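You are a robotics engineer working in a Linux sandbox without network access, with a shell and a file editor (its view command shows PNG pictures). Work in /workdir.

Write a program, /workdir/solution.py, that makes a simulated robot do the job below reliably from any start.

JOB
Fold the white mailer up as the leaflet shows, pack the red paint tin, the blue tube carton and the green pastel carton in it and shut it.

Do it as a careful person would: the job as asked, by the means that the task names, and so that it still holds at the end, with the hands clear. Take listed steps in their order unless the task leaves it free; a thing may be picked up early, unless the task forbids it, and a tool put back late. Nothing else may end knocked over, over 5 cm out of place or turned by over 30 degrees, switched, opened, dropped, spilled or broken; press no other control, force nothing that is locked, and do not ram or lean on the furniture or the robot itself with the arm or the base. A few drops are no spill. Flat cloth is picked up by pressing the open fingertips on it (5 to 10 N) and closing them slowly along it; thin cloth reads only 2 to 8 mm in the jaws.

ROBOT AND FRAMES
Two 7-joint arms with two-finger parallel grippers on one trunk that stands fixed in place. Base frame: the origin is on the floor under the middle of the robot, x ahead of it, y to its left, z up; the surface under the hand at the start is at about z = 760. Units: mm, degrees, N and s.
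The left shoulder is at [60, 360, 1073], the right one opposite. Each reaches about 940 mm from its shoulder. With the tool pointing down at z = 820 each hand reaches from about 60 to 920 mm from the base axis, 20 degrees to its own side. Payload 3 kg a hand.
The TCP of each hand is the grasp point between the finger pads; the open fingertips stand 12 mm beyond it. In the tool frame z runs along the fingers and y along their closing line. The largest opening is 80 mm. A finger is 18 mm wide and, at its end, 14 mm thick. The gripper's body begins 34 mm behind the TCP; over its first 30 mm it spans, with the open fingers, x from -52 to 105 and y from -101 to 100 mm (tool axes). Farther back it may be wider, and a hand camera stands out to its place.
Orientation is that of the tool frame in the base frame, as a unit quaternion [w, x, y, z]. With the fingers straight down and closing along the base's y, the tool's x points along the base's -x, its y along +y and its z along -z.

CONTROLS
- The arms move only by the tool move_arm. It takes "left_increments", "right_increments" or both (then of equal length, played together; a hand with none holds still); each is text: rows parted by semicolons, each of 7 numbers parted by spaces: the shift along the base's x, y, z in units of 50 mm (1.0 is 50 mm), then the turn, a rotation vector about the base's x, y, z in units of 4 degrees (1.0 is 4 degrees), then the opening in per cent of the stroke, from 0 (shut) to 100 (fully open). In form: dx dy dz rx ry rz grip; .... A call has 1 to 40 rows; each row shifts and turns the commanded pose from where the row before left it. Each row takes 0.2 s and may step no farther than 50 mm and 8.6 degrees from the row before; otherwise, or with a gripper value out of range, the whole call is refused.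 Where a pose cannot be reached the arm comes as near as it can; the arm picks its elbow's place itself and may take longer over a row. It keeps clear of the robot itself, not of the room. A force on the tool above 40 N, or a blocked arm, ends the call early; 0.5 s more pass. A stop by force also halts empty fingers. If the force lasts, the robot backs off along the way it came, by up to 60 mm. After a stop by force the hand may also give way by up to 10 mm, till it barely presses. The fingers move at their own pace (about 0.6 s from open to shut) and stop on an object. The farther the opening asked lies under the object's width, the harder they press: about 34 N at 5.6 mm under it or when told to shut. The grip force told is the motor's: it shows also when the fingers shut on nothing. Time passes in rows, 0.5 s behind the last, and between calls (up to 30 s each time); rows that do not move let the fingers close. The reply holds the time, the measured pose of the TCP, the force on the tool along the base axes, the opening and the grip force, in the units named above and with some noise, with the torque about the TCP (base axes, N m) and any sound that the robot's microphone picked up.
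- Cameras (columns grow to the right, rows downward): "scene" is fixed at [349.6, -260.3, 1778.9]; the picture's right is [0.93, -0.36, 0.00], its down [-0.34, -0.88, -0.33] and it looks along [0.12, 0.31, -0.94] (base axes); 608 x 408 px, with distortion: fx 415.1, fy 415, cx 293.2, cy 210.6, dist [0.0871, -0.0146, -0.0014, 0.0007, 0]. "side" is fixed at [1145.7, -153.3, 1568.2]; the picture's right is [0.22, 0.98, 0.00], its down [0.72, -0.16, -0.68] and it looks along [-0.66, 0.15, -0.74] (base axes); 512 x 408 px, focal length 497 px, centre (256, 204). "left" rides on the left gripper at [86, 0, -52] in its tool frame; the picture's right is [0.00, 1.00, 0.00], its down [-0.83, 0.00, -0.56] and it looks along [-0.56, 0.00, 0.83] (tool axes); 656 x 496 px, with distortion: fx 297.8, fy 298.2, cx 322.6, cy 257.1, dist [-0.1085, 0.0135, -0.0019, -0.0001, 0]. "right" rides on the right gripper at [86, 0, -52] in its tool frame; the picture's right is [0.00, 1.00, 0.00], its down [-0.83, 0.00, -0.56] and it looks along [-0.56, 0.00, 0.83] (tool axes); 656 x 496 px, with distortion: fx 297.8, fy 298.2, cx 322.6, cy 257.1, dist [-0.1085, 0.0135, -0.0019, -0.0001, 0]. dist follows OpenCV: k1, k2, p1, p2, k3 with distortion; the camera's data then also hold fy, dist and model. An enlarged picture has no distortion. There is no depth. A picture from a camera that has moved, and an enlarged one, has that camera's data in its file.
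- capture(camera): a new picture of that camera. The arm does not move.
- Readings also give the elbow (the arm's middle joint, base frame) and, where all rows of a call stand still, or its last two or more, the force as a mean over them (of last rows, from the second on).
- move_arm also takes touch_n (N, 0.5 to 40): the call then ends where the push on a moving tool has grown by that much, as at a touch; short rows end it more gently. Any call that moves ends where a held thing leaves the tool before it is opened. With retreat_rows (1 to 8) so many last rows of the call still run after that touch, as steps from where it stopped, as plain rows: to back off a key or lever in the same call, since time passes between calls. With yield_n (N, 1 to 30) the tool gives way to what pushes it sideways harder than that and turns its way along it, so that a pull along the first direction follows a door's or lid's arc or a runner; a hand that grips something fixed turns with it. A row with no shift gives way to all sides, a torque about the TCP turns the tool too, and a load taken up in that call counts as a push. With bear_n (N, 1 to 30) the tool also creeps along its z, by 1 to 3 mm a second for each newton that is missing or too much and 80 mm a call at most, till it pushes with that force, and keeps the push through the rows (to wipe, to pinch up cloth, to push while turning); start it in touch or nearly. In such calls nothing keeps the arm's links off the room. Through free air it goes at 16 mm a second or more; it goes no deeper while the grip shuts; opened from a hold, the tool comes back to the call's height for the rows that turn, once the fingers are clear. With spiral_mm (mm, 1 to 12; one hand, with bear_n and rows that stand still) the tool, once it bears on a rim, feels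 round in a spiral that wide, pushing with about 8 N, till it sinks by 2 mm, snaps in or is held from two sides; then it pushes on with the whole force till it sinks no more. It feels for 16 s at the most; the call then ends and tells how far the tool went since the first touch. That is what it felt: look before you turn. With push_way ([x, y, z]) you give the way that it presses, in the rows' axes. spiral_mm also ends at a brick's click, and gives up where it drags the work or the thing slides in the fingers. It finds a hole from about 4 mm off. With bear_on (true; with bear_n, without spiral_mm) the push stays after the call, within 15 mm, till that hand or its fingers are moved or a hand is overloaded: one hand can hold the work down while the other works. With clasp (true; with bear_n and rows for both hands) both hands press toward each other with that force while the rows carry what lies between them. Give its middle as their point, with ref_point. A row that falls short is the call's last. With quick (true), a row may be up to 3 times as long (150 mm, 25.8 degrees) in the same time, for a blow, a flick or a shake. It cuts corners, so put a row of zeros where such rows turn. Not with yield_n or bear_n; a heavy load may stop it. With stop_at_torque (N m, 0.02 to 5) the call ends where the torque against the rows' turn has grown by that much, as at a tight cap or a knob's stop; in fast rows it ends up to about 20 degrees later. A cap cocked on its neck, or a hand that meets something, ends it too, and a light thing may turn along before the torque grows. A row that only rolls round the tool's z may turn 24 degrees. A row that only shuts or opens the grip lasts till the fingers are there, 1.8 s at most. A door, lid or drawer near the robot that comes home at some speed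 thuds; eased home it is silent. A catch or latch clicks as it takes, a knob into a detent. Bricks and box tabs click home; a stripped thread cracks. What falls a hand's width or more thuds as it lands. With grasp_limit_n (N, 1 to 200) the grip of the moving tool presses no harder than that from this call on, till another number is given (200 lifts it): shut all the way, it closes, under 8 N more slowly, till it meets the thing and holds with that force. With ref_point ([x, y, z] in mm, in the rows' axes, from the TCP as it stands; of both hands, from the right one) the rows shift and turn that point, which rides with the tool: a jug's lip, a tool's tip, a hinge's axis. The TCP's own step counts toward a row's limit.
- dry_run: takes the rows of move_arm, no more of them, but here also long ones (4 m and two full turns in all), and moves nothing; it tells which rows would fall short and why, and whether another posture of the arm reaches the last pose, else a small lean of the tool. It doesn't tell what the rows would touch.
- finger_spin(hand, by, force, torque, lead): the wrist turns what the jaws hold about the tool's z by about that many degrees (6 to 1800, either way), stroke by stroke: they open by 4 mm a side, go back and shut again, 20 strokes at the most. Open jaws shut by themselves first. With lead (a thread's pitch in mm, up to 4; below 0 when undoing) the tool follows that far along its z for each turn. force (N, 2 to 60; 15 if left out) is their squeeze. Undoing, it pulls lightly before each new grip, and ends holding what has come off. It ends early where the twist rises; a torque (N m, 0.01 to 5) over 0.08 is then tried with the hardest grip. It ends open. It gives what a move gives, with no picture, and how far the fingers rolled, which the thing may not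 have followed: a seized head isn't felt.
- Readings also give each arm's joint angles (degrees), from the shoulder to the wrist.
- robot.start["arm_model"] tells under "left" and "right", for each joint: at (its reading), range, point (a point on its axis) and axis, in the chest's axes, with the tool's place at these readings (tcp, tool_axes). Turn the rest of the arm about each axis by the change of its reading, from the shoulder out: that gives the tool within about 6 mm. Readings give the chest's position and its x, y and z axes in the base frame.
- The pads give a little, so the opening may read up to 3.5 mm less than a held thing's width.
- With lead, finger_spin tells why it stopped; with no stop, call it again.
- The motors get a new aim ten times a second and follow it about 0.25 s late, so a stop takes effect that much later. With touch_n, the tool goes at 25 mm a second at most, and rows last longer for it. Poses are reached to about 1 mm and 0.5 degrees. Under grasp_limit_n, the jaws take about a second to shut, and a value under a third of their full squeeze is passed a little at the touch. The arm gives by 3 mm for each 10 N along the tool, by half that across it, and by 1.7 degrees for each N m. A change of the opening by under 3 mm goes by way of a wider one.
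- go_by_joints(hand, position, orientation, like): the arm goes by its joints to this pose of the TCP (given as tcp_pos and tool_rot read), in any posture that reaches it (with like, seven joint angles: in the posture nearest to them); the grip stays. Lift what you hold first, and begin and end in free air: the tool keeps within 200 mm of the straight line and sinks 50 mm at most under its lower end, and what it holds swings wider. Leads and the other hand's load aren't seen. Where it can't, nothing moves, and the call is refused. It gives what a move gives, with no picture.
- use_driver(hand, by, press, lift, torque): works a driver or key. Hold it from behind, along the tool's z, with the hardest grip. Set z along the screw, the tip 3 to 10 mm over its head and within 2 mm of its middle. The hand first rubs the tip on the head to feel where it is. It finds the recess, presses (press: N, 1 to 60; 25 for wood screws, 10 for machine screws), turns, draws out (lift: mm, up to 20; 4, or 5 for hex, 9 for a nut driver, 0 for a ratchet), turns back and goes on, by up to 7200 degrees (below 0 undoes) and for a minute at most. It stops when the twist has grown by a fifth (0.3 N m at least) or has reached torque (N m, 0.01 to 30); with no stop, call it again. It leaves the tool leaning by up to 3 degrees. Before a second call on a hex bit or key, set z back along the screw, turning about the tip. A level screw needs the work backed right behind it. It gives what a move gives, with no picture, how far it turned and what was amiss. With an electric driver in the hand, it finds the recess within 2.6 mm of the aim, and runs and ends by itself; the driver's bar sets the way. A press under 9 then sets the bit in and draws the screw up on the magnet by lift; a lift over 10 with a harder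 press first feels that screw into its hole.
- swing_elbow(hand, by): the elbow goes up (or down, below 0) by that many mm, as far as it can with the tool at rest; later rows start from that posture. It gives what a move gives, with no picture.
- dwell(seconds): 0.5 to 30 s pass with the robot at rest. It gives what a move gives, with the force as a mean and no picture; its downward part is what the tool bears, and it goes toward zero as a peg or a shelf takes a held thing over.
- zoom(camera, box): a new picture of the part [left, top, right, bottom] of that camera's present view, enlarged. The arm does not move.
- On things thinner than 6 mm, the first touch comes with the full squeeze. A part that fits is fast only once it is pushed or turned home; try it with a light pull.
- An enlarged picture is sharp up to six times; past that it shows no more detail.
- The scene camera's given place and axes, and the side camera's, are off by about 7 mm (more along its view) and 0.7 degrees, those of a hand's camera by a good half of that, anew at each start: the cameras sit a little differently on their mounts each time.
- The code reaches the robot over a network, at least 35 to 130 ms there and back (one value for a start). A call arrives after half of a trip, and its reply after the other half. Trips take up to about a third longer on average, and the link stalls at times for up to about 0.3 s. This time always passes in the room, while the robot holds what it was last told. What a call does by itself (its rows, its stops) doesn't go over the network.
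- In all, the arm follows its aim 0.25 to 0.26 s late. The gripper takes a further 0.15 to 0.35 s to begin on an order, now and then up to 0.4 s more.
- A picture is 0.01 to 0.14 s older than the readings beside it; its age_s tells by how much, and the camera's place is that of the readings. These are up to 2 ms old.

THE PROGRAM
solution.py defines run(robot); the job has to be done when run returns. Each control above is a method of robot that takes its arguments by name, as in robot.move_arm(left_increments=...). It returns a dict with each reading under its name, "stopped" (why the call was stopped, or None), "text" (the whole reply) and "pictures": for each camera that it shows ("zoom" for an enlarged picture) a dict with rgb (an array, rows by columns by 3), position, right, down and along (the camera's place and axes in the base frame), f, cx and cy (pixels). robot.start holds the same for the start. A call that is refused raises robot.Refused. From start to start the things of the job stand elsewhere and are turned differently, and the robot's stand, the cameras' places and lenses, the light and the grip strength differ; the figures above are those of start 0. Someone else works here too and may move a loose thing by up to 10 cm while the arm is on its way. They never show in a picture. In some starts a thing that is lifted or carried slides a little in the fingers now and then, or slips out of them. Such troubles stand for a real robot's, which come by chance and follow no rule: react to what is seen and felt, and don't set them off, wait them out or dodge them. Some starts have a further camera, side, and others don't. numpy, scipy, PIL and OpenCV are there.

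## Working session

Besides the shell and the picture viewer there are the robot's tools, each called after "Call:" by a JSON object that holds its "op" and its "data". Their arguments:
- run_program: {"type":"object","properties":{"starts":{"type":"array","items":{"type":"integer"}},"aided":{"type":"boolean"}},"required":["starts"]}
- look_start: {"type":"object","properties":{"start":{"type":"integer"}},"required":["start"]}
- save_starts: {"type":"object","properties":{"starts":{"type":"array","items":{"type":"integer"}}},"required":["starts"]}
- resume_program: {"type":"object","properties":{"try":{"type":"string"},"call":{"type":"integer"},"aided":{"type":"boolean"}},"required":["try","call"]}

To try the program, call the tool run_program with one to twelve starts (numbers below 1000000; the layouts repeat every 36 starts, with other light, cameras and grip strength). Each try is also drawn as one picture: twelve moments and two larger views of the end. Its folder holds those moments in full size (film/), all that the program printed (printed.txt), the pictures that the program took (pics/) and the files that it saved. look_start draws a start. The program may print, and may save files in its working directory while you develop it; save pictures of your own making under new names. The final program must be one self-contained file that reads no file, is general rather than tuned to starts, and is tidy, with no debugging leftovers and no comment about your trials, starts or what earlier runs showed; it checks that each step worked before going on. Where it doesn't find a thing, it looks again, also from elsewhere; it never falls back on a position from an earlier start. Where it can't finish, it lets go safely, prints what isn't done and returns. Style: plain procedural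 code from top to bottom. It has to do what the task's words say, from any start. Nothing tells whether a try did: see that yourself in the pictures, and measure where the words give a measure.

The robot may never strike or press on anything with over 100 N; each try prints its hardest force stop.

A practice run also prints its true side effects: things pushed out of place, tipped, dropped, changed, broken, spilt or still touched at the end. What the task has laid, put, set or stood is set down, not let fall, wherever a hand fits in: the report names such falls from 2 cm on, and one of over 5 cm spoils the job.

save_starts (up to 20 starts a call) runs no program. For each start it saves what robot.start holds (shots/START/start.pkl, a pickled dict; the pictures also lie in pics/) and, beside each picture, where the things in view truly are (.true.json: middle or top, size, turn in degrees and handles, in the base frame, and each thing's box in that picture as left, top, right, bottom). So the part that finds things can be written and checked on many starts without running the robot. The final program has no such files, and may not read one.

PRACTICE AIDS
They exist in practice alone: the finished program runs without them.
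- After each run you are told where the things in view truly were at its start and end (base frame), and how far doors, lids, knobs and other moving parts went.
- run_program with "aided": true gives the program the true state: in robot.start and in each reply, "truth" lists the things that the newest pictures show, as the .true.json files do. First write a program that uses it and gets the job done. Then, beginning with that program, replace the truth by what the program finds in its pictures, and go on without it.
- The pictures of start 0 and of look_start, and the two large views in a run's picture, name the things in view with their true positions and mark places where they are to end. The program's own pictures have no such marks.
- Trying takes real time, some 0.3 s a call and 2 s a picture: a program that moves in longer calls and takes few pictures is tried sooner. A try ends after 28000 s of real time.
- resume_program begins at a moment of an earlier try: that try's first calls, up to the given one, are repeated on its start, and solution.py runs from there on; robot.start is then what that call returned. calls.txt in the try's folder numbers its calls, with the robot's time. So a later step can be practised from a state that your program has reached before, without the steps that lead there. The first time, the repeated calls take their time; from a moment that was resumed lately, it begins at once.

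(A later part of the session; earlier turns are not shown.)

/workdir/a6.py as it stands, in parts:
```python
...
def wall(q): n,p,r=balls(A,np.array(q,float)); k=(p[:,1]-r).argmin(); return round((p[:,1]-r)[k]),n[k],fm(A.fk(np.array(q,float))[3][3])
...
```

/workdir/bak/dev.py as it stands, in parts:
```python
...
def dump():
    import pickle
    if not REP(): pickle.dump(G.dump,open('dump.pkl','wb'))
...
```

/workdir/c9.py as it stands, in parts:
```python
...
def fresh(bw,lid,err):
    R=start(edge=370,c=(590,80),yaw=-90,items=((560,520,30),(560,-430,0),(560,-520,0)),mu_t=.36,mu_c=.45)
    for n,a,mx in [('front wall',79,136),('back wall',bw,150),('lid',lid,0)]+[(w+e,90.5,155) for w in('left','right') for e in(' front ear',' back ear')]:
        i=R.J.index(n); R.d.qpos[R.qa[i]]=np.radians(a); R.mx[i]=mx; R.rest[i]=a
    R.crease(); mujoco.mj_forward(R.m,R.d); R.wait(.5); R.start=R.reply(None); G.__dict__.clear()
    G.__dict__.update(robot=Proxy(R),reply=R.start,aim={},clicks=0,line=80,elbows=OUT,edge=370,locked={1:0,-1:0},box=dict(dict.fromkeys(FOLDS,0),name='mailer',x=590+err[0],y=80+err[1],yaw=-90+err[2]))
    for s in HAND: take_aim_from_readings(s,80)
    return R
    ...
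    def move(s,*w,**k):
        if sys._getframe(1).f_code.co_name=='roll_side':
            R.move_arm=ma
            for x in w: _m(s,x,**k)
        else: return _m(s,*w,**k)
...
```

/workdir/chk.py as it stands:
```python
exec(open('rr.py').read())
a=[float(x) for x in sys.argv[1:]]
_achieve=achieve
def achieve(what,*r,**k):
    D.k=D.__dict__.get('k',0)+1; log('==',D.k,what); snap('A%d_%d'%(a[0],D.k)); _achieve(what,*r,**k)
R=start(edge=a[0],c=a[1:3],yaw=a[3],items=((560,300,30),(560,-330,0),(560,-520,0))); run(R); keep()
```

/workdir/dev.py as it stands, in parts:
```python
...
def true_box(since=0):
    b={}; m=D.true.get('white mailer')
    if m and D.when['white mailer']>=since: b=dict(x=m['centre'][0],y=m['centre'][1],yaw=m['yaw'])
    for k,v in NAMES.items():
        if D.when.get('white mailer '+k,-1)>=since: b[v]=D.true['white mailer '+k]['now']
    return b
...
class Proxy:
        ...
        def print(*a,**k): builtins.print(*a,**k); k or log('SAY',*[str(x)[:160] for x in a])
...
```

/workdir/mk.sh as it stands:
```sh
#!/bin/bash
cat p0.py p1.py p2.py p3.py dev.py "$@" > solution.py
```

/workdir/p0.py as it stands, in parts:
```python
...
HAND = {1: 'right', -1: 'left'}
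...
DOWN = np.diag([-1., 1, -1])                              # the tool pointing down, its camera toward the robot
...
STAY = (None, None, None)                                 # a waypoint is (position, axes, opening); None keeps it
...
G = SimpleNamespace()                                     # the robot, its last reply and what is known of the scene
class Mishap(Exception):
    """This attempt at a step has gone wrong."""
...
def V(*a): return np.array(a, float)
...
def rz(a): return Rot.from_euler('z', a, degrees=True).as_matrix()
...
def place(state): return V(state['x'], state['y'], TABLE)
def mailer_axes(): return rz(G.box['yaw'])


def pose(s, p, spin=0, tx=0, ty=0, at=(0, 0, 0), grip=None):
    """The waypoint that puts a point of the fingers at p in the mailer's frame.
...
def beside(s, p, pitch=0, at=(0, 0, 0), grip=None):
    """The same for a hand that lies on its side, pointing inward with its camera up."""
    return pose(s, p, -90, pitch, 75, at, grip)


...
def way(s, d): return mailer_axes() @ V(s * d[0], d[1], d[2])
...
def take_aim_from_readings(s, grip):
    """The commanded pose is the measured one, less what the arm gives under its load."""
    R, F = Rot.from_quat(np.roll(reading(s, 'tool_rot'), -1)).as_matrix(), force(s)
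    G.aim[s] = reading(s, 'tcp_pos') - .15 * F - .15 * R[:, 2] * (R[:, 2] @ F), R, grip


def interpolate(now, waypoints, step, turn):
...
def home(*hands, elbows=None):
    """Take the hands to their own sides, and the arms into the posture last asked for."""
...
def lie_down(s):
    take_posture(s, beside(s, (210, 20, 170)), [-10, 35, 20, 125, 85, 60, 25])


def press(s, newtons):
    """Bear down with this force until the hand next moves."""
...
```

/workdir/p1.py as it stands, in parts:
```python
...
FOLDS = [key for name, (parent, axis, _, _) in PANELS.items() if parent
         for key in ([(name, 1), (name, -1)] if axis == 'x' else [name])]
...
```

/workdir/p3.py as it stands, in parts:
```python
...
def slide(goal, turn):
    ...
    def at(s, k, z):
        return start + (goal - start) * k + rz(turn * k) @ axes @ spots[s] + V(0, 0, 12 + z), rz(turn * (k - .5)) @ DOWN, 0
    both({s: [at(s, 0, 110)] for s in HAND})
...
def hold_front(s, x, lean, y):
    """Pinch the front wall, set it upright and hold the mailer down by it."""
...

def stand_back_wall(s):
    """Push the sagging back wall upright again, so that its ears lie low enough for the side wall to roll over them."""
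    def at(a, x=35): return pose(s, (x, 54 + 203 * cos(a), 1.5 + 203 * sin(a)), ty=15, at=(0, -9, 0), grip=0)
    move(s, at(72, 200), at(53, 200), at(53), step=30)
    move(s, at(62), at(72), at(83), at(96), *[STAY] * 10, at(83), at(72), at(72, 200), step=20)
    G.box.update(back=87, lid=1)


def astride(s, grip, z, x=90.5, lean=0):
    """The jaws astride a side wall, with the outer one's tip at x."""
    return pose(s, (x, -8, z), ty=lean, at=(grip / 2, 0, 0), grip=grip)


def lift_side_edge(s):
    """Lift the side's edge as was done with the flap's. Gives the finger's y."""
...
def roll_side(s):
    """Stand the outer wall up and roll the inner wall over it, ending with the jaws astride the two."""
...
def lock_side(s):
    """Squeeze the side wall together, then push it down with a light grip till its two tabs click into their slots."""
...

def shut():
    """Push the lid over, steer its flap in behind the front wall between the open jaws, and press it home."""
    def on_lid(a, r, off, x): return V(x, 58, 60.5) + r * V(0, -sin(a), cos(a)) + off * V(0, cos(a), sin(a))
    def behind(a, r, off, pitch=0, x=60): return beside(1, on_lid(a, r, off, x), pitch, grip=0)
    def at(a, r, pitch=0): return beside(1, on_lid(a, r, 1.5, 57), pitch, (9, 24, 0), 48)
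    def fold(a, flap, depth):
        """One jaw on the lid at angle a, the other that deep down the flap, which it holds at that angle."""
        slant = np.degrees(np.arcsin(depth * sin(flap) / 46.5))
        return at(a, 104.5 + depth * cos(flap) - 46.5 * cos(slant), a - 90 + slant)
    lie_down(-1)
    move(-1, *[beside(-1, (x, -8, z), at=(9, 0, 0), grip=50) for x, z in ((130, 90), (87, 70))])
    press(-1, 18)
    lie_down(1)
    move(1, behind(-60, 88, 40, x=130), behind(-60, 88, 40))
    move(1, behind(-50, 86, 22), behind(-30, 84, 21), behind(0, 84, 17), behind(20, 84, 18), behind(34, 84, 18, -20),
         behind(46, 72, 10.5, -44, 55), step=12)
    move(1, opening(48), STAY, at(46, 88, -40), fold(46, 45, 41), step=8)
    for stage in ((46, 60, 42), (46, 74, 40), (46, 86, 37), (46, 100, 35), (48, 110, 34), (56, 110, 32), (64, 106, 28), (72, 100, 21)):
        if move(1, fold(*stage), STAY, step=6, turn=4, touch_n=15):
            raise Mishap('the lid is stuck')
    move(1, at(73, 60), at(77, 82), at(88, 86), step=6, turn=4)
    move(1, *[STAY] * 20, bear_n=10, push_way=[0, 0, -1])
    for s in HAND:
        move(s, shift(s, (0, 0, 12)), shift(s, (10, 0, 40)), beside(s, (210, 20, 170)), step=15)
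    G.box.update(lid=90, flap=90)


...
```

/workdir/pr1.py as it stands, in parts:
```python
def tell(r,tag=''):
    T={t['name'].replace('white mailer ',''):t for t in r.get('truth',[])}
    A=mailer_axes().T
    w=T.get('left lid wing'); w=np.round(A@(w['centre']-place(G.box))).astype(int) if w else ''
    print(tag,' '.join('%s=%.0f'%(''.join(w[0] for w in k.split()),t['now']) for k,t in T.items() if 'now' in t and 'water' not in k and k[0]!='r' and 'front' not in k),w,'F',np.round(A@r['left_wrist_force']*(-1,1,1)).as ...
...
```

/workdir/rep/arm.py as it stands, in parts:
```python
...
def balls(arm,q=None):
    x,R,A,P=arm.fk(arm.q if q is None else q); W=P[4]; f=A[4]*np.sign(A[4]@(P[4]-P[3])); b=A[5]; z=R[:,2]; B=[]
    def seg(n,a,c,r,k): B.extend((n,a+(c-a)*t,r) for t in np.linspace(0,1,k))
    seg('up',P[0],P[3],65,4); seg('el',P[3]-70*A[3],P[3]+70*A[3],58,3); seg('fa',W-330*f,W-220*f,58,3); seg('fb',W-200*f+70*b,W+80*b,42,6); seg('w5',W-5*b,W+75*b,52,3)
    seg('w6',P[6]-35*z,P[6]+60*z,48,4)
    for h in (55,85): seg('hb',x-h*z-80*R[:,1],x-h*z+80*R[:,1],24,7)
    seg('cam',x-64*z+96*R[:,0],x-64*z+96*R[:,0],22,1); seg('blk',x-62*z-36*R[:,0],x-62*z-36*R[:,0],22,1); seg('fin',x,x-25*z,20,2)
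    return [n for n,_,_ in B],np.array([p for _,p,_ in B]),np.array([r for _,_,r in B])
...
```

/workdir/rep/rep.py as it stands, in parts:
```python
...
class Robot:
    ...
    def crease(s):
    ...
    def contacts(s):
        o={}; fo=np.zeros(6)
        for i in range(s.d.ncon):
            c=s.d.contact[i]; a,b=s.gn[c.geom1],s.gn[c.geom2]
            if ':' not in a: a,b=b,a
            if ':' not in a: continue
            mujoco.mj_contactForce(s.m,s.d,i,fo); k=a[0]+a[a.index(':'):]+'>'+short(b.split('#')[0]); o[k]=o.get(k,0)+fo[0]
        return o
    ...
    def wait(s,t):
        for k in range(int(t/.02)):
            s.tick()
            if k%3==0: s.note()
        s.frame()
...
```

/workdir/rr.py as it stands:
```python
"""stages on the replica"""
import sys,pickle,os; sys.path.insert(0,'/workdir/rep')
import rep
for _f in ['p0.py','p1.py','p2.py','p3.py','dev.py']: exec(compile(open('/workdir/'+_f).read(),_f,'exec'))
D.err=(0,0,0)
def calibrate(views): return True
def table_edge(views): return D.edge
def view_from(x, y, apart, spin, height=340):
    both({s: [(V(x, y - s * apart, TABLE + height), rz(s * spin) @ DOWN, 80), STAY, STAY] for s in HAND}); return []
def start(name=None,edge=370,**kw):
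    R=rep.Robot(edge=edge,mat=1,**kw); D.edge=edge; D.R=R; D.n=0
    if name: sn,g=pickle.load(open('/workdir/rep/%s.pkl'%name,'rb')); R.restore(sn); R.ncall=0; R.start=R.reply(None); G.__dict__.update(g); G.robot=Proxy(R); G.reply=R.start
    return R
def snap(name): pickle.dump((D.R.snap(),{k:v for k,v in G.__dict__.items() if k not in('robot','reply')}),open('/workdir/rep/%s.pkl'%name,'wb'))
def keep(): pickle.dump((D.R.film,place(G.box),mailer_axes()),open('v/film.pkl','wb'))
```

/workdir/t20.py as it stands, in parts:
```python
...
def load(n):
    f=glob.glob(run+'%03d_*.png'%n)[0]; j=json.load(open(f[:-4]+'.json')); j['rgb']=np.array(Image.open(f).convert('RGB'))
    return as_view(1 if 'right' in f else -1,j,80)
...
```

```bash
cd /workdir; cat rep/arm.py | head -60; python3 - <<'E'
import pickle,glob,sys,numpy as np
from scipy.spatial.transform import Rotation as Rot
np.set_printoptions(precision=0,suppress=True,linewidth=200)
for run in sorted(glob.glob('runs/041*')+glob.glob('runs/039*')):
    D=pickle.load(open(glob.glob(run+'/**/dump.pkl',recursive=True)[0],'rb')); last={}; seen=False
    for i,d in enumerate(D):
        T={t['name'].replace('white mailer ',''):t for t in d.get('truth',[])}; last.update(T)
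        if d['tag']=='shut' and D[i+1]['tag']=='press':
            q=d['left_tool_rot']; R=Rot.from_quat([*q[1:],q[0]]).as_matrix(); c=d['left_tcp_pos']+12*R[:,2]-9*R[:,0]
            w=last['left wall top']['centre']; e=d['R'].T@(c-w); cmd=d['R'].T@(c-d['c'])
            j=next(k for k in range(i+1,len(D)) if D[k]['tag']!='press')-1
            q=D[j]['left_tool_rot']; R=Rot.from_quat([*q[1:],q[0]]).as_matrix(); c2=D[j]['left_tcp_pos']+12*R[:,2]-9*R[:,0]
            print(run[5:],'est x %.1f true x %.1f z after %.1f'%(-cmd[0],85.2-e[0],c2[2]-760),np.array(d['left_joint angles']),d['left_elbow']); break
E
```

```text
import numpy as np, pickle
from scipy.spatial.transform import Rotation as Rot
AM=pickle.load(open('/workdir/shots/0/start.pkl','rb'))['arm_model']; CH=np.array([0,0,1073.])
def rot(a,t):
    K=np.array([[0,-a[2],a[1]],[a[2],0,-a[0]],[-a[1],a[0],0]]); return np.eye(3)+np.sin(t)*K+(1-np.cos(t))*K@K
class Arm:
    def __init__(s,h):
        m=AM[h]; s.at=np.array(m['at']); s.ax=np.array(m['axis']); s.ax/=np.linalg.norm(s.ax,axis=1)[:,None]; s.pt=np.array(m['point'])+CH; s.tcp=np.array(m['tcp'])+CH; s.R0=np.array(m['tool_axes']).T
        s.rng=np.array(m['range']); s.q=s.at.copy()
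    def fk(s,q):
        R=np.eye(3); t=np.zeros(3); A=[]; P=[]
        for i in range(7):
            a=R@s.ax[i]; p=R@s.pt[i]+t; A.append(a); P.append(p); Q=rot(a,np.radians(q[i]-s.at[i])); R=Q@R; t=Q@(t-p)+p
        return R@s.tcp+t,R@s.R0,np.array(A),np.array(P)
    def ik(s,p,R,W=np.ones(7),k=0,nom=None,L=300,lam=3.,n=8):
        q=s.q.copy()
        for it in range(n):
            x,Q,A,P=s.fk(q); e=np.r_[p-x,L*Rot.from_matrix(R@Q.T).as_rotvec()]
            J=np.vstack([np.cross(A,x-P).T,L*A.T])*W; Ji=J.T@np.linalg.inv(J@J.T+lam**2*np.eye(6)); dq=Ji@e
            hit=((q>=s.rng[:,1]-1e-6)&(dq>0))|((q<=s.rng[:,0]+1e-6)&(dq<0))
            if hit.any(): J=J*~hit; Ji=J.T@np.linalg.inv(J@J.T+lam**2*np.eye(6)); dq=Ji@e
            if k and it==0: dq+=(np.eye(7)-Ji@J)@(k*np.radians(nom-q))
            q=np.clip(q+np.degrees(W*dq),*s.rng.T)
            if np.linalg.norm(e)<.05 and it: break
        s.q=q; return np.linalg.norm(e)
def balls(arm,q=None):
    x,R,A,P=arm.fk(arm.q if q is None else q); W=P[4]; f=A[4]*np.sign(A[4]@(P[4]-P[3])); b=A[5]; z=R[:,2]; B=[]
    def seg(n,a,c,r,k): B.extend((n,a+(c-a)*t,r) for t in np.linspace(0,1,k))
    seg('up',P[0],P[3],65,4); seg('el',P[3]-70*A[3],P[3]+70*A[3],58,3); seg('fa',W-330*f,W-220*f,58,3); seg('fb',W-200*f+70*b,W+80*b,42,6); seg('w5',W-5*b,W+75*b,52,3)
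    seg('w6',P[6]-35*z,P[6]+60*z,48,4)
    for h in (55,85): seg('hb',x-h*z-80*R[:,1],x-h*z+80*R[:,1],24,7)
    seg('cam',x-64*z+96*R[:,0],x-64*z+96*R[:,0],22,1); seg('blk',x-62*z-36*R[:,0],x-62*z-36*R[:,0],22,1); seg('fin',x,x-25*z,20,2)
    return [n for n,_,_ in B],np.array([p for _,p,_ in B]),np.array([r for _,_,r in B])
def gap(L,Rr,ql=None,qr=None):
    n1,p1,r1=balls(L,ql); n2,p2,r2=balls(Rr,qr); d=np.linalg.norm(p1[:,None]-p2[None],axis=2)-r1[:,None]-r2[None]; i,j=np.unravel_index(d.argmin(),d.shape)
    return d.min(),n1[i]+'-'+n2[j]
039_start14 est x 85.9 true x 85.7 z after 62.6 [-15.  39.  17. 115.  74.  69.  30.] [317.6, 404.9, 1268.5]
039_start17 est x 85.3 true x 83.7 z after 61.1 [-15.  37.  17. 119.  77.  68.  28.] [309.8, 402.2, 1276.8]
039_start18 est x 86.0 true x 84.2 z after 61.5 [-15.  40.  18. 115.  74.  69.  30.] [317.4, 407.0, 1267.4]
039_start19 est x 83.9 true x 85.9 z after 61.8 [-16.  36.  18. 121.  78.  68.  26.] [309.3, 403.8, 1284.2]
039_start20 est x 85.4 true x 87.2 z after 61.7 [-16.  36.  18. 120.  78.  67.  27.] [306.1, 405.5, 1283.7]
039_start21 est x 85.7 true x 83.8 z after 61.3 [-16.  37.  17. 118.  78.  68.  28.] [313.8, 404.5, 1274.6]
039_start23 est x 84.2 true x 85.0 z after 61.6 [-22.  38.  24. 120.  72.  66.  28.] [307.1, 422.4, 1276.2]
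039_start24 est x 86.0 true x 87.2 z after 61.8 [-16.  38.  17. 117.  73.  70.  28.] [311.4, 407.3, 1274.2]
039_start4 est x 84.9 true x 85.3 z after 61.7 [-16.  38.  18. 118.  75.  69.  28.] [313.9, 405.3, 1276.4]
039_start9 est x 85.7 true x 85.7 z after 61.9 [-15.  40.  17. 115.  73.  70.  30.] [322.4, 409.9, 1266.9]
041_start25 est x 86.7 true x 86.5 z after 61.9 [-16.  38.  17. 117.  75.  69.  29.] [314.2, 405.9, 1271.4]
041_start29 est x 86.7 true x 86.2 z after 61.6 [-20.  37.  21. 121.  74.  67.  28.] [306.5, 418.1, 1278.7]
041_start30 est x 87.2 true x 86.7 z after 61.5 [-16.  37.  17. 119.  78.  67.  28.] [312.8, 407.1, 1274.1]
041_start32 est x 86.3 true x 86.9 z after 61.6 [-20.  37.  21. 121.  74.  67.  27.] [304.6, 417.1, 1284.0]
041_start34 est x 86.1 true x 88.0 z after 60.2 [-16.  36.  18. 121.  80.  66.  26.] [309.6, 403.4, 1282.6]
041_start36 est x 89.3 true x 91.3 z after 25.5 [-16.  38.  17. 119.  77.  68.  28.] [312.0, 407.7, 1277.7]
041_start577 est x 88.4 true x 87.7 z after 61.1 [-16.  33.  18. 127.  80.  67.  23.] [296.2, 406.3, 1293.0]
041_start613 est x 87.2 true x 86.7 z after 61.6 [-16.  32.  19. 129.  81.  67.  23.] [291.0, 397.9, 1302.2]
```

```bash
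cd /workdir; python3 dv.py 039_start17 0 999 wm,lid,llw p | grep -E 'shut' | tail -14 | cut -c1-110; cat > t21.py <<'E'
import sys; sys.path.insert(0,'rep'); from arm import *
exec(open('p0.py').read()); np.set_printoptions(precision=0,suppress=True,linewidth=200)
for bx,by,yaw in ((530,70,-90),(600,85,-90),(560,80,-96),(560,80,-84)):
  G.box=dict(x=bx,y=by,yaw=yaw)
  for lean in (75,85,88):
    A=Arm('left'); A.q=np.array([-10,35,20,125,85,60,25.])*(-1,1,-1,1,-1,1,-1) if 0 else np.array([-10,35,20,125,85,60,25.])
    now=beside(-1,(210,20,170)); A.ik(*now[:2],n=30)
    for p,R,_ in interpolate(now,[pose(-1,(x,-8,z),-90,0,lean,(9,0,0),50) for x,z in ((130,90),(85,62))],10,2): e=A.ik(p,R)
    n,P,r=balls(A); low={}
    for k,p,q in zip(n,P,r): low[k]=min(low.get(k,999),p[2]-q-760)
    print(bx,yaw,lean,round(e,1),A.q,{k:round(v) for k,v in low.items() if v<120},'wrist',A.fk(A.q)[3][4],'j7',A.fk(A.q)[3][6])
E
python3 t21.py
```

```text
464shut: (-2 -3 1)0/0 44 99 r(56 14 119) F(2 1 1) w0.0
465shut: (-2 -3 1)-1/0 42 98 r(55 -33 141) F(0 1 1) w48.5
466shut: (-2 -3 1)-1/0 42 98 r(55 -34 135) F(-1 -1 0) w48.5
467shut: (-2 -3 1)-1/0 42 98 r(55 -29 128) F(0 -1 2) w48.2
468shut: (-2 -3 1)-1/0 41 98 r(55 -22 122) F(-1 -2 2) w48.5
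469shut: (-2 -3 1)-1/0 41 98 r(55 -13 117) F(-1 -2 2) w48.4
470shut: (-2 -3 1)-1/0 43 97 r(54 -9 111) F(1 -2 3) w48.4
471shut: (-2 -3 1)-1/0 49 97 r(55 -13 103) F(0 -1 4) w48.3
472shut: (-2 -3 1)-1/0 - 97 r(54 -18 95) F(1 -2 6) w48.4
473shut: (-2 -3 1)-1/0 - 97 r(55 -23 88) F(0 -4 6) w48.3
474shut: (-2 -4 1)-1/0 - 98 r(55 -52 75) F(0 0 2) w47.9
475shut: (-2 -4 1)-1/0 - 98 r(55 -51 67) F(1 -1 10) w47.5
476shut: (-2 -4 1)-1/0 91 98 r(212 20 168) F(0 0 -1) w47.6
477shut: (-2 -4 2)-1/0 - 98 l(212 20 166) F(0 0 1) w49.4
530 -90 75 0.0 [-17.  32.  19. 131.  81.  66.  20.] {'w6': 36, 'hb': 64, 'blk': 33, 'fin': 54} wrist [491. 343. 967.] j7 [522. 261. 860.]
530 -90 85 0.0 [-20.  38.  19. 128.  81.  75.  17.] {'fb': 109, 'w5': 100, 'w6': 28, 'hb': 53, 'blk': 20, 'fin': 52} wrist [496. 365. 934.] j7 [522. 266. 841.]
530 -90 88 0.0 [-20.  40.  19. 127.  81.  78.  16.] {'fb': 99, 'w5': 90, 'w6': 25, 'hb': 49, 'blk': 16, 'fin': 51} wrist [498. 371. 923.] j7 [522. 267. 835.]
600 -90 75 0.0 [-16.  38.  17. 118.  77.  68.  27.] {'w5': 118, 'w6': 36, 'hb': 64, 'blk': 33, 'fin': 54} wrist [552. 359. 963.] j7 [592. 276. 860.]
600 -90 85 0.0 [-19.  44.  18. 115.  78.  76.  24.] {'fb': 96, 'w5': 88, 'w6': 28, 'hb': 53, 'blk': 20, 'fin': 52} wrist [556. 380. 930.] j7 [592. 281. 841.]
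600 -90 88 0.0 [-20.  46.  18. 114.  78.  79.  23.] {'fb': 86, 'w5': 78, 'w6': 25, 'hb': 49, 'blk': 16, 'fin': 51} wrist [557. 386. 919.] j7 [592. 282. 835.]
560 -96 75 0.0 [-16.  37.  17. 121.  72.  70.  26.] {'w5': 119, 'w6': 36, 'hb': 64, 'blk': 33, 'fin': 54} wrist [542. 357. 964.] j7 [572. 271. 860.]
560 -96 85 0.0 [-19.  43.  18. 117.  73.  79.  24.] {'fb': 96, 'w5': 88, 'w6': 28, 'hb': 53, 'blk': 20, 'fin': 52} wrist [548. 378. 930.] j7 [573. 276. 841.]
560 -96 88 0.0 [-20.  45.  18. 116.  73.  81.  23.] {'fb': 86, 'w5': 78, 'w6': 25, 'hb': 49, 'blk': 16, 'fin': 51} wrist [549. 384. 920.] j7 [573. 276. 835.]
560 -84 75 0.0 [-17.  32.  19. 131.  87.  65.  20.] {'w6': 36, 'hb': 64, 'blk': 33, 'fin': 54} wrist [494. 347. 967.] j7 [532. 269. 860.]
560 -84 85 0.0 [-20.  38.  19. 128.  86.  74.  16.] {'fb': 110, 'w5': 102, 'w6': 28, 'hb': 53, 'blk': 20, 'fin': 52} wrist [497. 370. 934.] j7 [532. 274. 841.]
560 -84 88 0.0 [-21.  40.  19. 127.  86.  76.  15.] {'fb': 101, 'w5': 92, 'w6': 25, 'hb': 49, 'blk': 16, 'fin': 51} wrist [498. 376. 924.] j7 [531. 275. 835.]
```

```bash
cd /workdir; mkdir -p bak/041 && cp p?.py bak/041/; python3 - <<'E'
s=open('p3.py').read()
s=s.replace('''def astride(s, grip''','''def clear_wing(s):
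    """Push the lid's wing back, in case it leans forward into the way of the rising side wall."""
    def at(x, y, z): return pose(s, (x, y, z), 90, 20, 45, (0, 14.5, 0), 0)
    move(s, at(200, 25, 160), at(112, 25, 118))
    move(s, at(112, 45, 118), at(112, 53, 118), STAY, at(112, 35, 118), at(170, 25, 140), step=10)


def astride(s, grip''')
s=s.replace('''        stand_back_wall(s)
    roll_side(s)''','''        stand_back_wall(s)
    clear_wing(s)
    roll_side(s)''')
s=s.replace('''def shut():
''','''def hold_side_top(s):
    """Bear on the side wall's top with the fingertips, beside the lid's way. Where they miss it, try farther in."""
    def at(x, z): return pose(s, (x, -8, z), -90, ty=87, at=(9, 0, 0), grip=50)
    lie_down(s)
    for x in (84, 81, 78):
        move(s, at(120, 90))
        move(s, at(x, 70))
        if move(s, at(x, 56), step=2, touch_n=6):
            return press(s, 18)
    raise Mishap("the fingers have missed the side wall's top")


def shut():
''')
s=s.replace('''    lie_down(-1)
    move(-1, *[beside(-1, (x, -8, z), at=(9, 0, 0), grip=50) for x, z in ((130, 90), (87, 70))])
    press(-1, 18)
''','''    hold_side_top(-1)
''')
s=s.replace("V(0, 0, 12 + z), rz(turn * (k - .5)) @ DOWN, 0","V(0, 0, 12 + z), rz(turn * (k - .5)) @ DOWN, 6")
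open('p3.py','w').write(s)
E
diff bak/041/p3.py p3.py | wc -l
cat > c10.py <<'E'
exec(open('c9.py').read().split("if __name__")[0])
def wy(s):
    t=D.true['white mailer %s lid wing'%HAND[s]]; return (mailer_axes().T@(t['centre']-place(G.box)))[1]
def st(tag,s):
    b=true_box(); print('  ',tag,'bw%.1f lid%.1f w%.1f o%.0f t%.0f i%.0f'%(b['back'],b['lid'],b['wing',s],b['outer',s],b['top',s],b['inner',s]),flush=True)
for bw,lid,err,s in ((72,6,(0,0,0),-1),(72,9,(2,3,0),-1),(72,6,(-2,-3,0),-1),(72,1,(0,0,0),-1),(72,6,(0,0,0),1)):
    R=fresh(bw,lid,err); R.touch={}; home(1,-1); print(bw,lid,err,s); hold_front(-s,50,28,-55); stand_back_wall(s); st('stood',s)
    _l=log
    def log(*a): _l(*a)
    D.verbose=True; clear_wing(s); D.verbose=False; st('nudged',s); roll_side(s); st('rolled',s)
E
time python3 c10.py 2>&1 | cut -c1-200
```

```text
33
72 6 (0, 0, 0) -1
#8 stand_back_wall r:body>rlw:4 
   stood bw69.8 lid6.1 w-0.0 o0 t0 i0
#9 clear_wing fw=89 bw=68 lid=6 lfe=91 lbe=91 rfe=90 rbe=90 | l(112.3 11.4 113.2) F(0.0 0.0 0.0) w-0.0 
#10 clear_wing  | l(169.9 11.4 135.0) F(0.0 0.0 0.0) w-0.0 
   nudged bw68.0 lid5.9 w-0.1 o0 t0 i0
#16 lift_side_edge l:finN>liwt:2 
#17 roll_side l:finN>liwt:2 w:near>hb-blk:6 
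#18 roll_side w:near>hb-blk:25 w:near>hb-w6:36 
   rolled bw69.7 lid5.8 w-0.1 o89 t62 i62
72 9 (2, 3, 0) -1
#8 stand_back_wall r:body>rlw:4 
   stood bw70.0 lid9.1 w-0.1 o0 t-0 i0
Traceback (most recent call last):
  File "/workdir/c10.py", line 10, in <module>
    D.verbose=True; clear_wing(s); D.verbose=False; st('nudged',s); roll_side(s); st('rolled',s)
                    ~~~~~~~~~~^^^
  File "p3.py", line 211, in clear_wing
    move(s, at(200, 25, 160), at(112, 25, 118))
    ~~~~^^^^^^^^^^^^^^^^^^^^^^^^^^^^^^^^^^^^^^^
  File "p0.py", line 139, in move
    return both({s: waypoints}, **options)
  File "p0.py", line 117, in both
    G.reply = G.robot.move_arm(**{HAND[s] + '_increments': as_rows(G.aim[s], poses[s][:40]) for s in poses}, **options)
              ~~~~~~~~~~~~~~~~^^^^^^^^^^^^^^^^^^^^^^^^^^^^^^^^^^^^^^^^^^^^^^^^^^^^^^^^^^^^^^^^^^^^^^^^^^^^^^^^^^^^^^^^^
  File "dev.py", line 48, in call
    if e: log('#%d %s'%(D.n,tag),*e,r.get('heard',''))
          ~~~^^^^^^^^^^^^^^^^^^^^^^^^^^^^^^^^^^^^^^^^^
  File "/workdir/c10.py", line 9, in log
    def log(*a): _l(*a)
                 ~~^^^^
  File "/workdir/c10.py", line 9, in log
    def log(*a): _l(*a)
                 ~~^^^^
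  File "/workdir/c10.py", line 9, in log
    def log(*a): _l(*a)
                 ~~^^^^
RecursionError: maximum recursion depth exceeded
real	0m16.678s
user	0m16.258s
sys	0m0.130s
```

```bash
cd /workdir; cat > c10.py <<'E'
exec(open('c9.py').read().split("if __name__")[0])
def st(tag,s):
    b=true_box(); print('  ',tag,'bw%.1f lid%.1f w%.1f o%.0f t%.0f i%.0f'%(b['back'],b['lid'],b['wing',s],b['outer',s],b['top',s],b['inner',s]),flush=True)
def setj(n,a):
    i=R.J.index(n); R.d.qpos[R.qa[i]]=np.radians(a); R.rest[i]=a
for bw,lid,err,s in ((90,6,(0,0,0),-1),(90,6,(2,3,0),-1),(90,6,(-2,-3,0),-1),(89,1,(0,0,0),-1),(90,6,(0,0,0),1)):
    R=fresh(75,lid,err); R.touch={}; home(1,-1); print(bw,lid,err,s); hold_front(-s,50,28,-55); stand_back_wall(s)
    i=R.J.index('back wall'); R.mx[i]=175; setj('back wall',bw); R.crease(); R.wait(.5); R.touch={}; move(s,STAY); st('stood',s)
    def at(x, y, z): return pose(s, (x, y, z), 90, 20, 45, (0, 14.5, 0), 0)
    D.verbose=True; move(s, at(200, 25, 160), at(112, 25, 118)); move(s, at(112, 45, 118), at(112, 53, 118), STAY,step=10); print('   ',{k:round(v,2) for k,v in R.contacts().items() if k[0]==HAND[s][0]}); st('nudged',s)
    move(s,at(112, 35, 118), at(170, 25, 140), step=10); lift_side_edge(s); D.verbose=False
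E
time python3 c10.py 2>&1 | cut -c1-150 | grep -v meet_edge
```

```text
90 6 (0, 0, 0) -1
#8 stand_back_wall r:body>rlw:4 
   stood bw89.5 lid5.7 w-0.0 o-0 t0 i0
#10 <module> fw=90 bw=89 lid=6 lfe=91 lbe=91 rfe=90 rbe=90 | l(112.3 11.4 113.2) F(-0.0 0.0 -0.0) w-0.0 
#11 <module> bw=86 | l(112.0 39.3 113.0) F(0.0 -0.1 -0.0) w-0.0 
    {'l:padP>llw': np.float64(0.1)}
   nudged bw85.7 lid5.7 w-0.5 o-0 t0 i0
#12 <module> bw=89 | l(169.9 11.4 135.0) F(0.0 -0.0 -0.0) w-0.0 
#13 lift_side_edge  | l(231.5 0.4 8.4) F(0.0 -0.0 -0.0) w30.0 
#17 lift_side_edge low=7 lwt=5 liw=5 | l(215.8 0.4 14.1) F(4.1 1.0 0.2) w30.1 
#18 lift_side_edge low=31 lwt=10 liw=10 | l(177.4 -3.9 59.2) F(2.0 0.1 -0.4) w30.0 l:finN>liwt:2 
90 6 (2, 3, 0) -1
#8 stand_back_wall r:body>rlw:4 
   stood bw89.4 lid5.7 w-0.0 o-0 t0 i0
#10 <module> low=-0 lwt=0 liw=0 | l(112.3 11.4 113.2) F(-0.0 0.0 0.0) w-0.0 
#11 <module> bw=86 | l(112.0 39.3 113.0) F(0.0 -0.1 -0.0) w-0.0 
    {}
   nudged bw85.7 lid5.6 w-0.5 o-0 t0 i0
#12 <module> bw=89 | l(169.9 11.4 135.0) F(0.0 -0.0 -0.0) w-0.0 
#13 lift_side_edge  | l(231.5 0.4 8.4) F(0.0 -0.0 -0.0) w30.0 
#17 lift_side_edge low=7 lwt=5 liw=5 | l(212.9 0.4 14.2) F(4.1 1.0 0.2) w30.1 
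#18 lift_side_edge low=29 lwt=11 liw=10 | l(175.2 -3.9 57.3) F(1.8 0.1 -0.4) w30.0 l:finN>liwt:2 
90 6 (-2, -3, 0) -1
#8 stand_back_wall r:body>rlw:4 
   stood bw89.5 lid5.8 w-0.0 o-0 t0 i0
#10 <module> low=-0 lwt=0 liw=0 | l(112.3 11.4 113.2) F(-0.0 0.0 0.0) w-0.0 
#11 <module> bw=86 | l(112.0 39.3 113.0) F(0.0 -0.1 -0.0) w-0.0 
    {'l:padP>llw': np.float64(0.08)}
   nudged bw85.6 lid5.7 w-0.4 o-0 t-0 i0
#12 <module> bw=88 | l(169.9 11.4 135.0) F(0.0 -0.0 -0.0) w-0.0 
#13 lift_side_edge  | l(231.5 0.4 8.4) F(0.0 -0.0 -0.0) w30.0 
#17 lift_side_edge low=7 lwt=5 liw=5 | l(218.8 0.4 14.1) F(4.1 1.0 0.2) w30.1 
#18 lift_side_edge low=32 lwt=9 liw=9 | l(179.7 -3.9 61.1) F(1.9 0.1 -0.5) w30.0 l:finN>liwt:2 
89 1 (0, 0, 0) -1
#8 stand_back_wall r:body>rlw:5 
   stood bw88.8 lid1.1 w-0.0 o0 t0 i0
#10 <module> lid=1 low=0 lwt=-0 liw=0 | l(112.3 11.4 113.2) F(0.0 0.0 0.0) w-0.0 
#11 <module>  | l(112.0 39.4 113.0) F(0.0 -0.0 -0.0) w-0.0 
    {}
   nudged bw87.7 lid1.0 w-0.1 o0 t-0 i0
#12 <module>  | l(169.9 11.4 135.0) F(0.0 -0.0 -0.0) w-0.0 
#13 lift_side_edge  | l(231.5 0.4 8.4) F(0.0 -0.0 -0.0) w30.0 
#17 lift_side_edge low=7 lwt=5 liw=5 | l(215.8 0.4 14.1) F(4.1 1.0 0.2) w30.1 
#18 lift_side_edge low=31 lwt=10 liw=10 | l(177.4 -3.9 59.2) F(2.0 0.2 -0.4) w30.0 l:finN>liwt:2 
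90 6 (0, 0, 0) 1
#8 stand_back_wall l:body>llw:4 
   stood bw89.5 lid5.7 w-0.0 o0 t-0 i0
#10 <module> lid=6 low=-0 lwt=0 liw=0 | r(112.3 11.4 113.2) F(-0.0 0.0 0.0) w-0.0 r:low>j6:2 
#11 <module> bw=86 | r(112.0 39.3 113.0) F(0.0 -0.1 -0.0) w-0.0 r:low>j6:1 
    {'r:padN>rlw': np.float64(0.12)}
   nudged bw85.7 lid5.7 w-0.5 o-0 t-0 i-0
#12 <module> bw=88 | r(169.9 11.4 135.0) F(0.0 -0.0 -0.0) w-0.0 r:low>j6:1 
#13 lift_side_edge  | r(231.5 0.4 8.4) F(0.0 -0.0 -0.0) w30.0 
#17 lift_side_edge row=7 rwt=5 riw=5 | r(215.7 0.4 14.2) F(4.1 1.0 0.2) w30.1 
#18 lift_side_edge row=31 rwt=10 riw=10 | r(177.3 -3.9 59.2) F(2.0 0.1 -0.4) w30.0 r:finP>riwt:2 
real	0m44.282s
user	0m42.672s
sys	0m0.114s
```

```bash
cd /workdir; python3 - <<'E'
s=open('p3.py').read()
s=s.replace('''        stand_back_wall(s)
    clear_wing(s)
''','''        stand_back_wall(s)
        clear_wing(s)
''')
open('p3.py','w').write(s)
E
python3 - <<'E'
s=open('/workdir/pr1.py').read().split('def run')[0]
s+='''_both=both
def both(*a,**k):
    r=_both(*a,**k); tell(G.reply,__import__('sys')._getframe(2).f_code.co_name[:5]); return r
def run(robot):
    G.robot,G.reply,G.aim,G.clicks=robot,robot.start,{},0
    G.box=dict(dict.fromkeys(FOLDS,0),name='mailer',x=549.8,y=74.4,yaw=-88.5)
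    take_aim_from_readings(-1,0); take_aim_from_readings(1,0); s=-1
    clear_wing(s); roll_side(s); print(lock_side(s))
'''
open('/workdir/pr2.py','w').write(s)
E
cat p0.py p1.py p2.py p3.py pr2.py > solution.py
```

```text
(no output)
```

Call:
{"op": "resume_program", "data": {"try": "040_start577", "call": 253, "aided": true}}

```text
start 577: the program ran to its end; ended at 518 s after 16 calls; force stops 0; side effects: gift mailer front is still touched; picture: runs/045_start577/film.png
truly, at the start (base frame, mm): white mailer middle [452.0, 85.0, 762.0], turned -53.0 degrees; red paint tin middle [479.0, 394.0, 769.0], turned 157.0 degrees; white mailer inside top [455.0, 87.0, 764.0], turned -53.0 degrees; blue tube carton middle [404.0, -209.0, 768.0], turned -29.0 degrees; green pastel carton middle [550.0, -384.0, 768.0], turned 176.0 degrees; watercolour set lid middle [734.0, -325.0, 779.0], turned to -0.0 degrees (shut 0.0, open 184.0); pocket watercolour set middle [735.0, -325.0, 768.0], turned -86.0 degrees; white mailer left lid wing middle [525.0, 264.0, 763.0], turned to -0.0 degrees (shut 90.0, open 0.0); white mailer right inner wall middle [562.0, -61.0, 763.0], turned to 0.0 degrees (shut 90.0, open 0.0); white mailer tuck flap middle [647.0, 232.0, 764.0], turned to -0.0 degrees (shut 90.0, open 0.0); white mailer lid middle [584.0, 185.0, 763.0], turned to -0.0 degrees (shut 90.0, open 0.0); white mailer left back ear middle [452.0, 221.0, 762.0], turned to 0.0 degrees (shut 90.0, open 0.0); white mailer right wall top middle [543.0, -36.0, 763.0], turned to 0.0 degrees (shut 90.0, open 0.0); white mailer back wall middle [519.0, 135.0, 763.0], turned to 0.0 degrees (shut 90.0, open 0.0); empty half pan middle [695.0,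 -435.0, 767.0], turned -108.0 degrees; white mailer right outer wall middle [523.0, -9.0, 763.0], turned to 0.0 degrees (shut 90.0, open 0.0)
truly, at the end (base frame, mm): white mailer middle [550.0, 74.0, 762.0], turned -90.0 degrees; red paint tin middle [488.0, 481.0, 769.0], turned 179.0 degrees; white mailer inside top [554.0, 74.0, 763.0], turned -90.0 degrees; blue tube carton middle [398.0, -399.0, 768.0], turned 0.0 degrees; green pastel carton middle [545.0, -401.0, 768.0], turned 180.0 degrees; white mailer right front ear middle [520.0, -11.0, 790.0], turned to 89.4 degrees (shut 90.0, open 0.0); white mailer front wall middle [496.0, 74.0, 791.0], turned to 89.9 degrees (shut 90.0, open 0.0); white mailer right back ear middle [582.0, -8.0, 791.0], turned to 95.5 degrees (shut 90.0, open 0.0); white mailer right outer wall middle [551.0, -44.0, 762.0], turned to 0.2 degrees (shut 90.0, open 0.0); white mailer left wall top middle [549.0, 159.0, 821.0], turned to 88.3 degrees (shut 90.0, open 0.0); white mailer left front ear middle [519.0, 159.0, 790.0], turned to 89.5 degrees (shut 90.0, open 0.0); white mailer right wall top middle [551.0, -77.0, 762.0], turned to 0.4 degrees (shut 90.0, open 0.0); white mailer left outer wall middle [549.0, 163.0, 791.0], turned to 89.5 degrees (shut 90.0, open 0.0); white mailer left lid wing middle [604.0, 173.0, 873.0], turned to -0.0 degrees (shut 90.0, open 0.0); white mailer back wall middle [605.0, 75.0, 791.0], turned to 86.6 degrees (shut 90.0, open 0.0); white mailer left inner wall middle [549.0, 156.0, 792.0], turned to 91.0 degrees (shut 90.0, open 0.0)
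truly, parts that move: watercolour set lid turns from 0 (shut) to 184 (open) degrees: -0 at the start, -0 to -0 on the way, -0 at the end; white mailer left lid wing turns from 90 (shut) to 0 (open) degrees: -0 at the start, -0 to 0.4 on the way, -0 at the end; white mailer right inner wall turns from 90 (shut) to 0 (open) degrees: 0 at the start, 0 to 0.3 on the way, 0 at the end; white mailer tuck flap turns from 90 (shut) to 0 (open) degrees: -0 at the start, -0 to 5.1 on the way, 1 at the end; white mailer lid turns from 90 (shut) to 0 (open) degrees: -0 at the start, -0 to 17.5 on the way, 5.9 at the end; white mailer left back ear turns from 90 (shut) to 0 (open) degrees: 0 at the start, -36.2 to 160.9 on the way, 90.1 at the end; white mailer right wall top turns from 90 (shut) to 0 (open) degrees: 0 at the start, -0.1 to 0.5 on the way, 0.4 at the end; white mailer back wall turns from 90 (shut) to 0 (open) degrees: 0 at the start, 0 to 150.1 on the way, 86.6 at the end
clear llw=-0 lbe=91 low=0 bw=91 lwt=-0 [-99  47 113] F [0 0 0] T [0.0, -0.02, 0.02] Fr [ 0 -3 12] 
clear llw=-0 bw=86 l=6 liw=0 lwt=-0 [-99  57 113] F [0 0 0] T [-0.03, -0.01, -0.04] Fr [ 2 -3 11] 
lift_ liw=0 lwt=-0 low=0 bw=86 l=6  F [0 0 0] T [-0.02, -0.04, -0.03] Fr [ 0 -4 12] 
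meet_ liw=0 lwt=-0 low=0 bw=86 l=6  F [ 0 -1  2] T [0.0, 0.02, 0.01] Fr [-2 -3 10] 
meet_ liw=0 lwt=-0 low=0 bw=86 l=6  F [1 0 0] T [-0.02, 0.01, 0.02] Fr [-2 -2 11] 
meet_ liw=0 lwt=-0 low=-0 bw=86 l=6  F [5 1 0] T [0.05, 0.0, 0.11] Fr [-1 -2 13] 
lift_ liw=6 lwt=7 low=4 bw=86  F [4 1 0] T [-0.02, -0.01, 0.11] Fr [ 3 -3 11] 
lift_ liw=14 lwt=12 low=29 lbe=91 llw=-0 [-97  58 113] F [ 1 -1  1] T [-0.01, -0.01, -0.06] Fr [ 5 -3 12] 
roll_ liw=16 lwt=25 llw=-0 low=90 lbe=91 l=6 [-98  59 113] F [ 1 -1  1] T [-0.03, 0.04, -0.02] Fr [ 3 -3 10] 
roll_ liw=19 lwt=99 low=90 lbe=93 bw=86 llw=-0 [-98  57 113] F [3 1 4] T [-0.01, -0.01, 0.01] Fr [ 2 -4 10] 
lock_ liw=48 low=90 lwt=99 lbe=92 bw=87 llw=-0 [-97  57 113] F [1 0 4] T [0.01, -0.02, 0.0] Fr [ 4 -3 12] 
lock_ liw=109 low=90 lwt=71 lbe=90 llw=-0 bw=87 [-97  57 113] F [2 0 8] T [0.05, 0.13, -0.26] Fr [ 3 -2 11] 
lock_ low=90 liw=99 lwt=81 lbe=90 bw=87 llw=-0 [-97  57 113] F [ 3 -1 16] T [0.06, -0.01, -0.06] Fr [ 5 -2 14] click, click
lock_ low=90 liw=98 lwt=82 lbe=90 bw=87 llw=-0 [-97  57 113] F [0 0 0] T [-0.05, -0.03, 0.0] Fr [ 3 -3 10] 
lock_ liw=91 low=90 lwt=89 lbe=90 bw=87 llw=-0 [-97  57 113] F [ 1 -5 15] T [-0.05, -0.21, -0.04] Fr [ 2 -3 13] 
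lock_ lwt=88 low=90 llw=-0 liw=91 bw=87 [-97  57 113] F [0 0 0] T [-0.02, -0.02, -0.06] Fr [ 3 -2 12] 
True
```

```bash
cd /workdir; cat bak/041/p?.py > solution.py
```

```text
(no output)
```

```bash
cd /workdir; python3 - <<'E'
import pickle,glob,sys,numpy as np
from scipy.spatial.transform import Rotation as Rot
np.set_printoptions(precision=0,suppress=True,linewidth=200)
n=0;lifts=0
for run in sorted(sum((glob.glob('runs/%s*'%r) for r in('035','036','037','038','039','041')),[])):
    f=glob.glob(run+'/**/dump.pkl',recursive=True)
    if not f: continue
    D=pickle.load(open(f[0],'rb'))
    for i,d in enumerate(D):
        if d['tag'] in('pack','park') and D[i-1]['tag']=='pick': lifts+=1
        if d.get('stopped') and 'left the tool' in d['stopped'] and d['tag'] in('pack','park','pick'):
            s=d['hands'][0]; h='right' if s==1 else 'left'; p=d['R'].T@(d[h+'_tcp_pos']-d['c'])*(s,1,1)
            j=i
            while D[j]['tag']!='pick' : j-=1
            t=[l for l in open(run+'/calls.txt') if l.split()[0] in(str(d['n']),str(D[j-1]['n']))]
            print(run[5:],d['tag'],p if d['tag']=='pack' else '',round(float(t[1].split()[1])-float(t[0].split()[1]),1),end=' | '); n+=1
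print(n,lifts)
E
```

```text
035_start6 pack [ 49. -64.  97.] 5.6 | 035_start6 pack [161. -63.  95.] 2.9 | 035_start6 pack [ 50. -63.  97.] 3.5 | 036_start22 park  3.5 | 037_start13 pick  1.9 | 037_start4 park  4.9 | 037_start4 pack [ 36.  -7. 111.] 5.6 | 037_start4 pack [ 54.  -7. 109.] 5.6 | 038_start4 pick  2.0 | 039_start11 pack [148.  -9. 111.] 5.2 | 039_start4 park  4.0 | 039_start4 pack [260. -33.  50.] 3.9 | 039_start9 pack [172.  -9. 106.] 4.8 | 041_start25 pick  1.9 | 041_start25 pack [242. -26.  50.] 4.0 | 041_start29 park  3.9 | 041_start32 park  2.2 | 041_start32 park  4.0 | 041_start613 pack [250. -26.  51.] 3.9 | 041_start613 pack [344. -81.  47.] 3.1 | 20 244
```

```bash
cd /workdir; cat > s5.py <<'E'
D.override=False
_hst=hold_side_top
def hold_side_top(s):
    k=int(round(D.x0))%4; off=(0,5,-3,8)[k]; log('INJECT holder',off)
    d=way(s,(off,0,0)); G.box['x']+=d[0]; G.box['y']+=d[1]
    try: _hst(s)
    finally: G.box['x']-=d[0]; G.box['y']-=d[1]
_run0=run
def run(robot):
    D.x0=[t for t in robot.start['truth'] if t['name']=='white mailer'][0]['centre'][0]; _run0(robot)
E
./mk.sh s5.py; python3 -m py_compile solution.py && python3 - <<'E'
import json,glob
for l in (1,0,13,8,3,16,22,28,6,10,21,34):
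    t=json.load(open(glob.glob('/workdir/shots/%d/pics/*scene.true.json'%l)[0])); t=t if isinstance(t,list) else t.get('things',t)
    m=[a for a in t if a['name']=='white mailer']; print(l,m and int(round(m[0]['centre'][0]))%4,end='; ')
E
timeout 500 python3 chk.py 370 513 66 -82 2>&1 | grep -E '==|Stopped|Trying|hold_side|clear_w|slide|Error|Traceback' | cut -c1-160 | tail -30
```

```text
1 0; 0 1; 13 2; 8 0; 3 3; 16 2; 22 1; 28 3; 6 0; 10 2; 21 2; 34 1; == 1 bring the blank to the edge
#37 slide r:padN>riw:12 l:padN>liw:20 
== 2 fold the front wall
== 3 slide the mailer into place
== 4 fold the back wall
== 5 slide the mailer into place
== 6 fold the ears in
== 7 fold the ears in
== 8 roll the side wall in
== 9 roll the side wall in
== 10 fold the lid's wing
== 11 fold the lid's wing
== 12 fold the tuck flap
== 13 shut the lid
#341 hold_side_top STOP touch 
#371 hold_side_top STOP touch 
#401 hold_side_top STOP touch 
Stopped: could not shut the lid. Not done: shut it.
```

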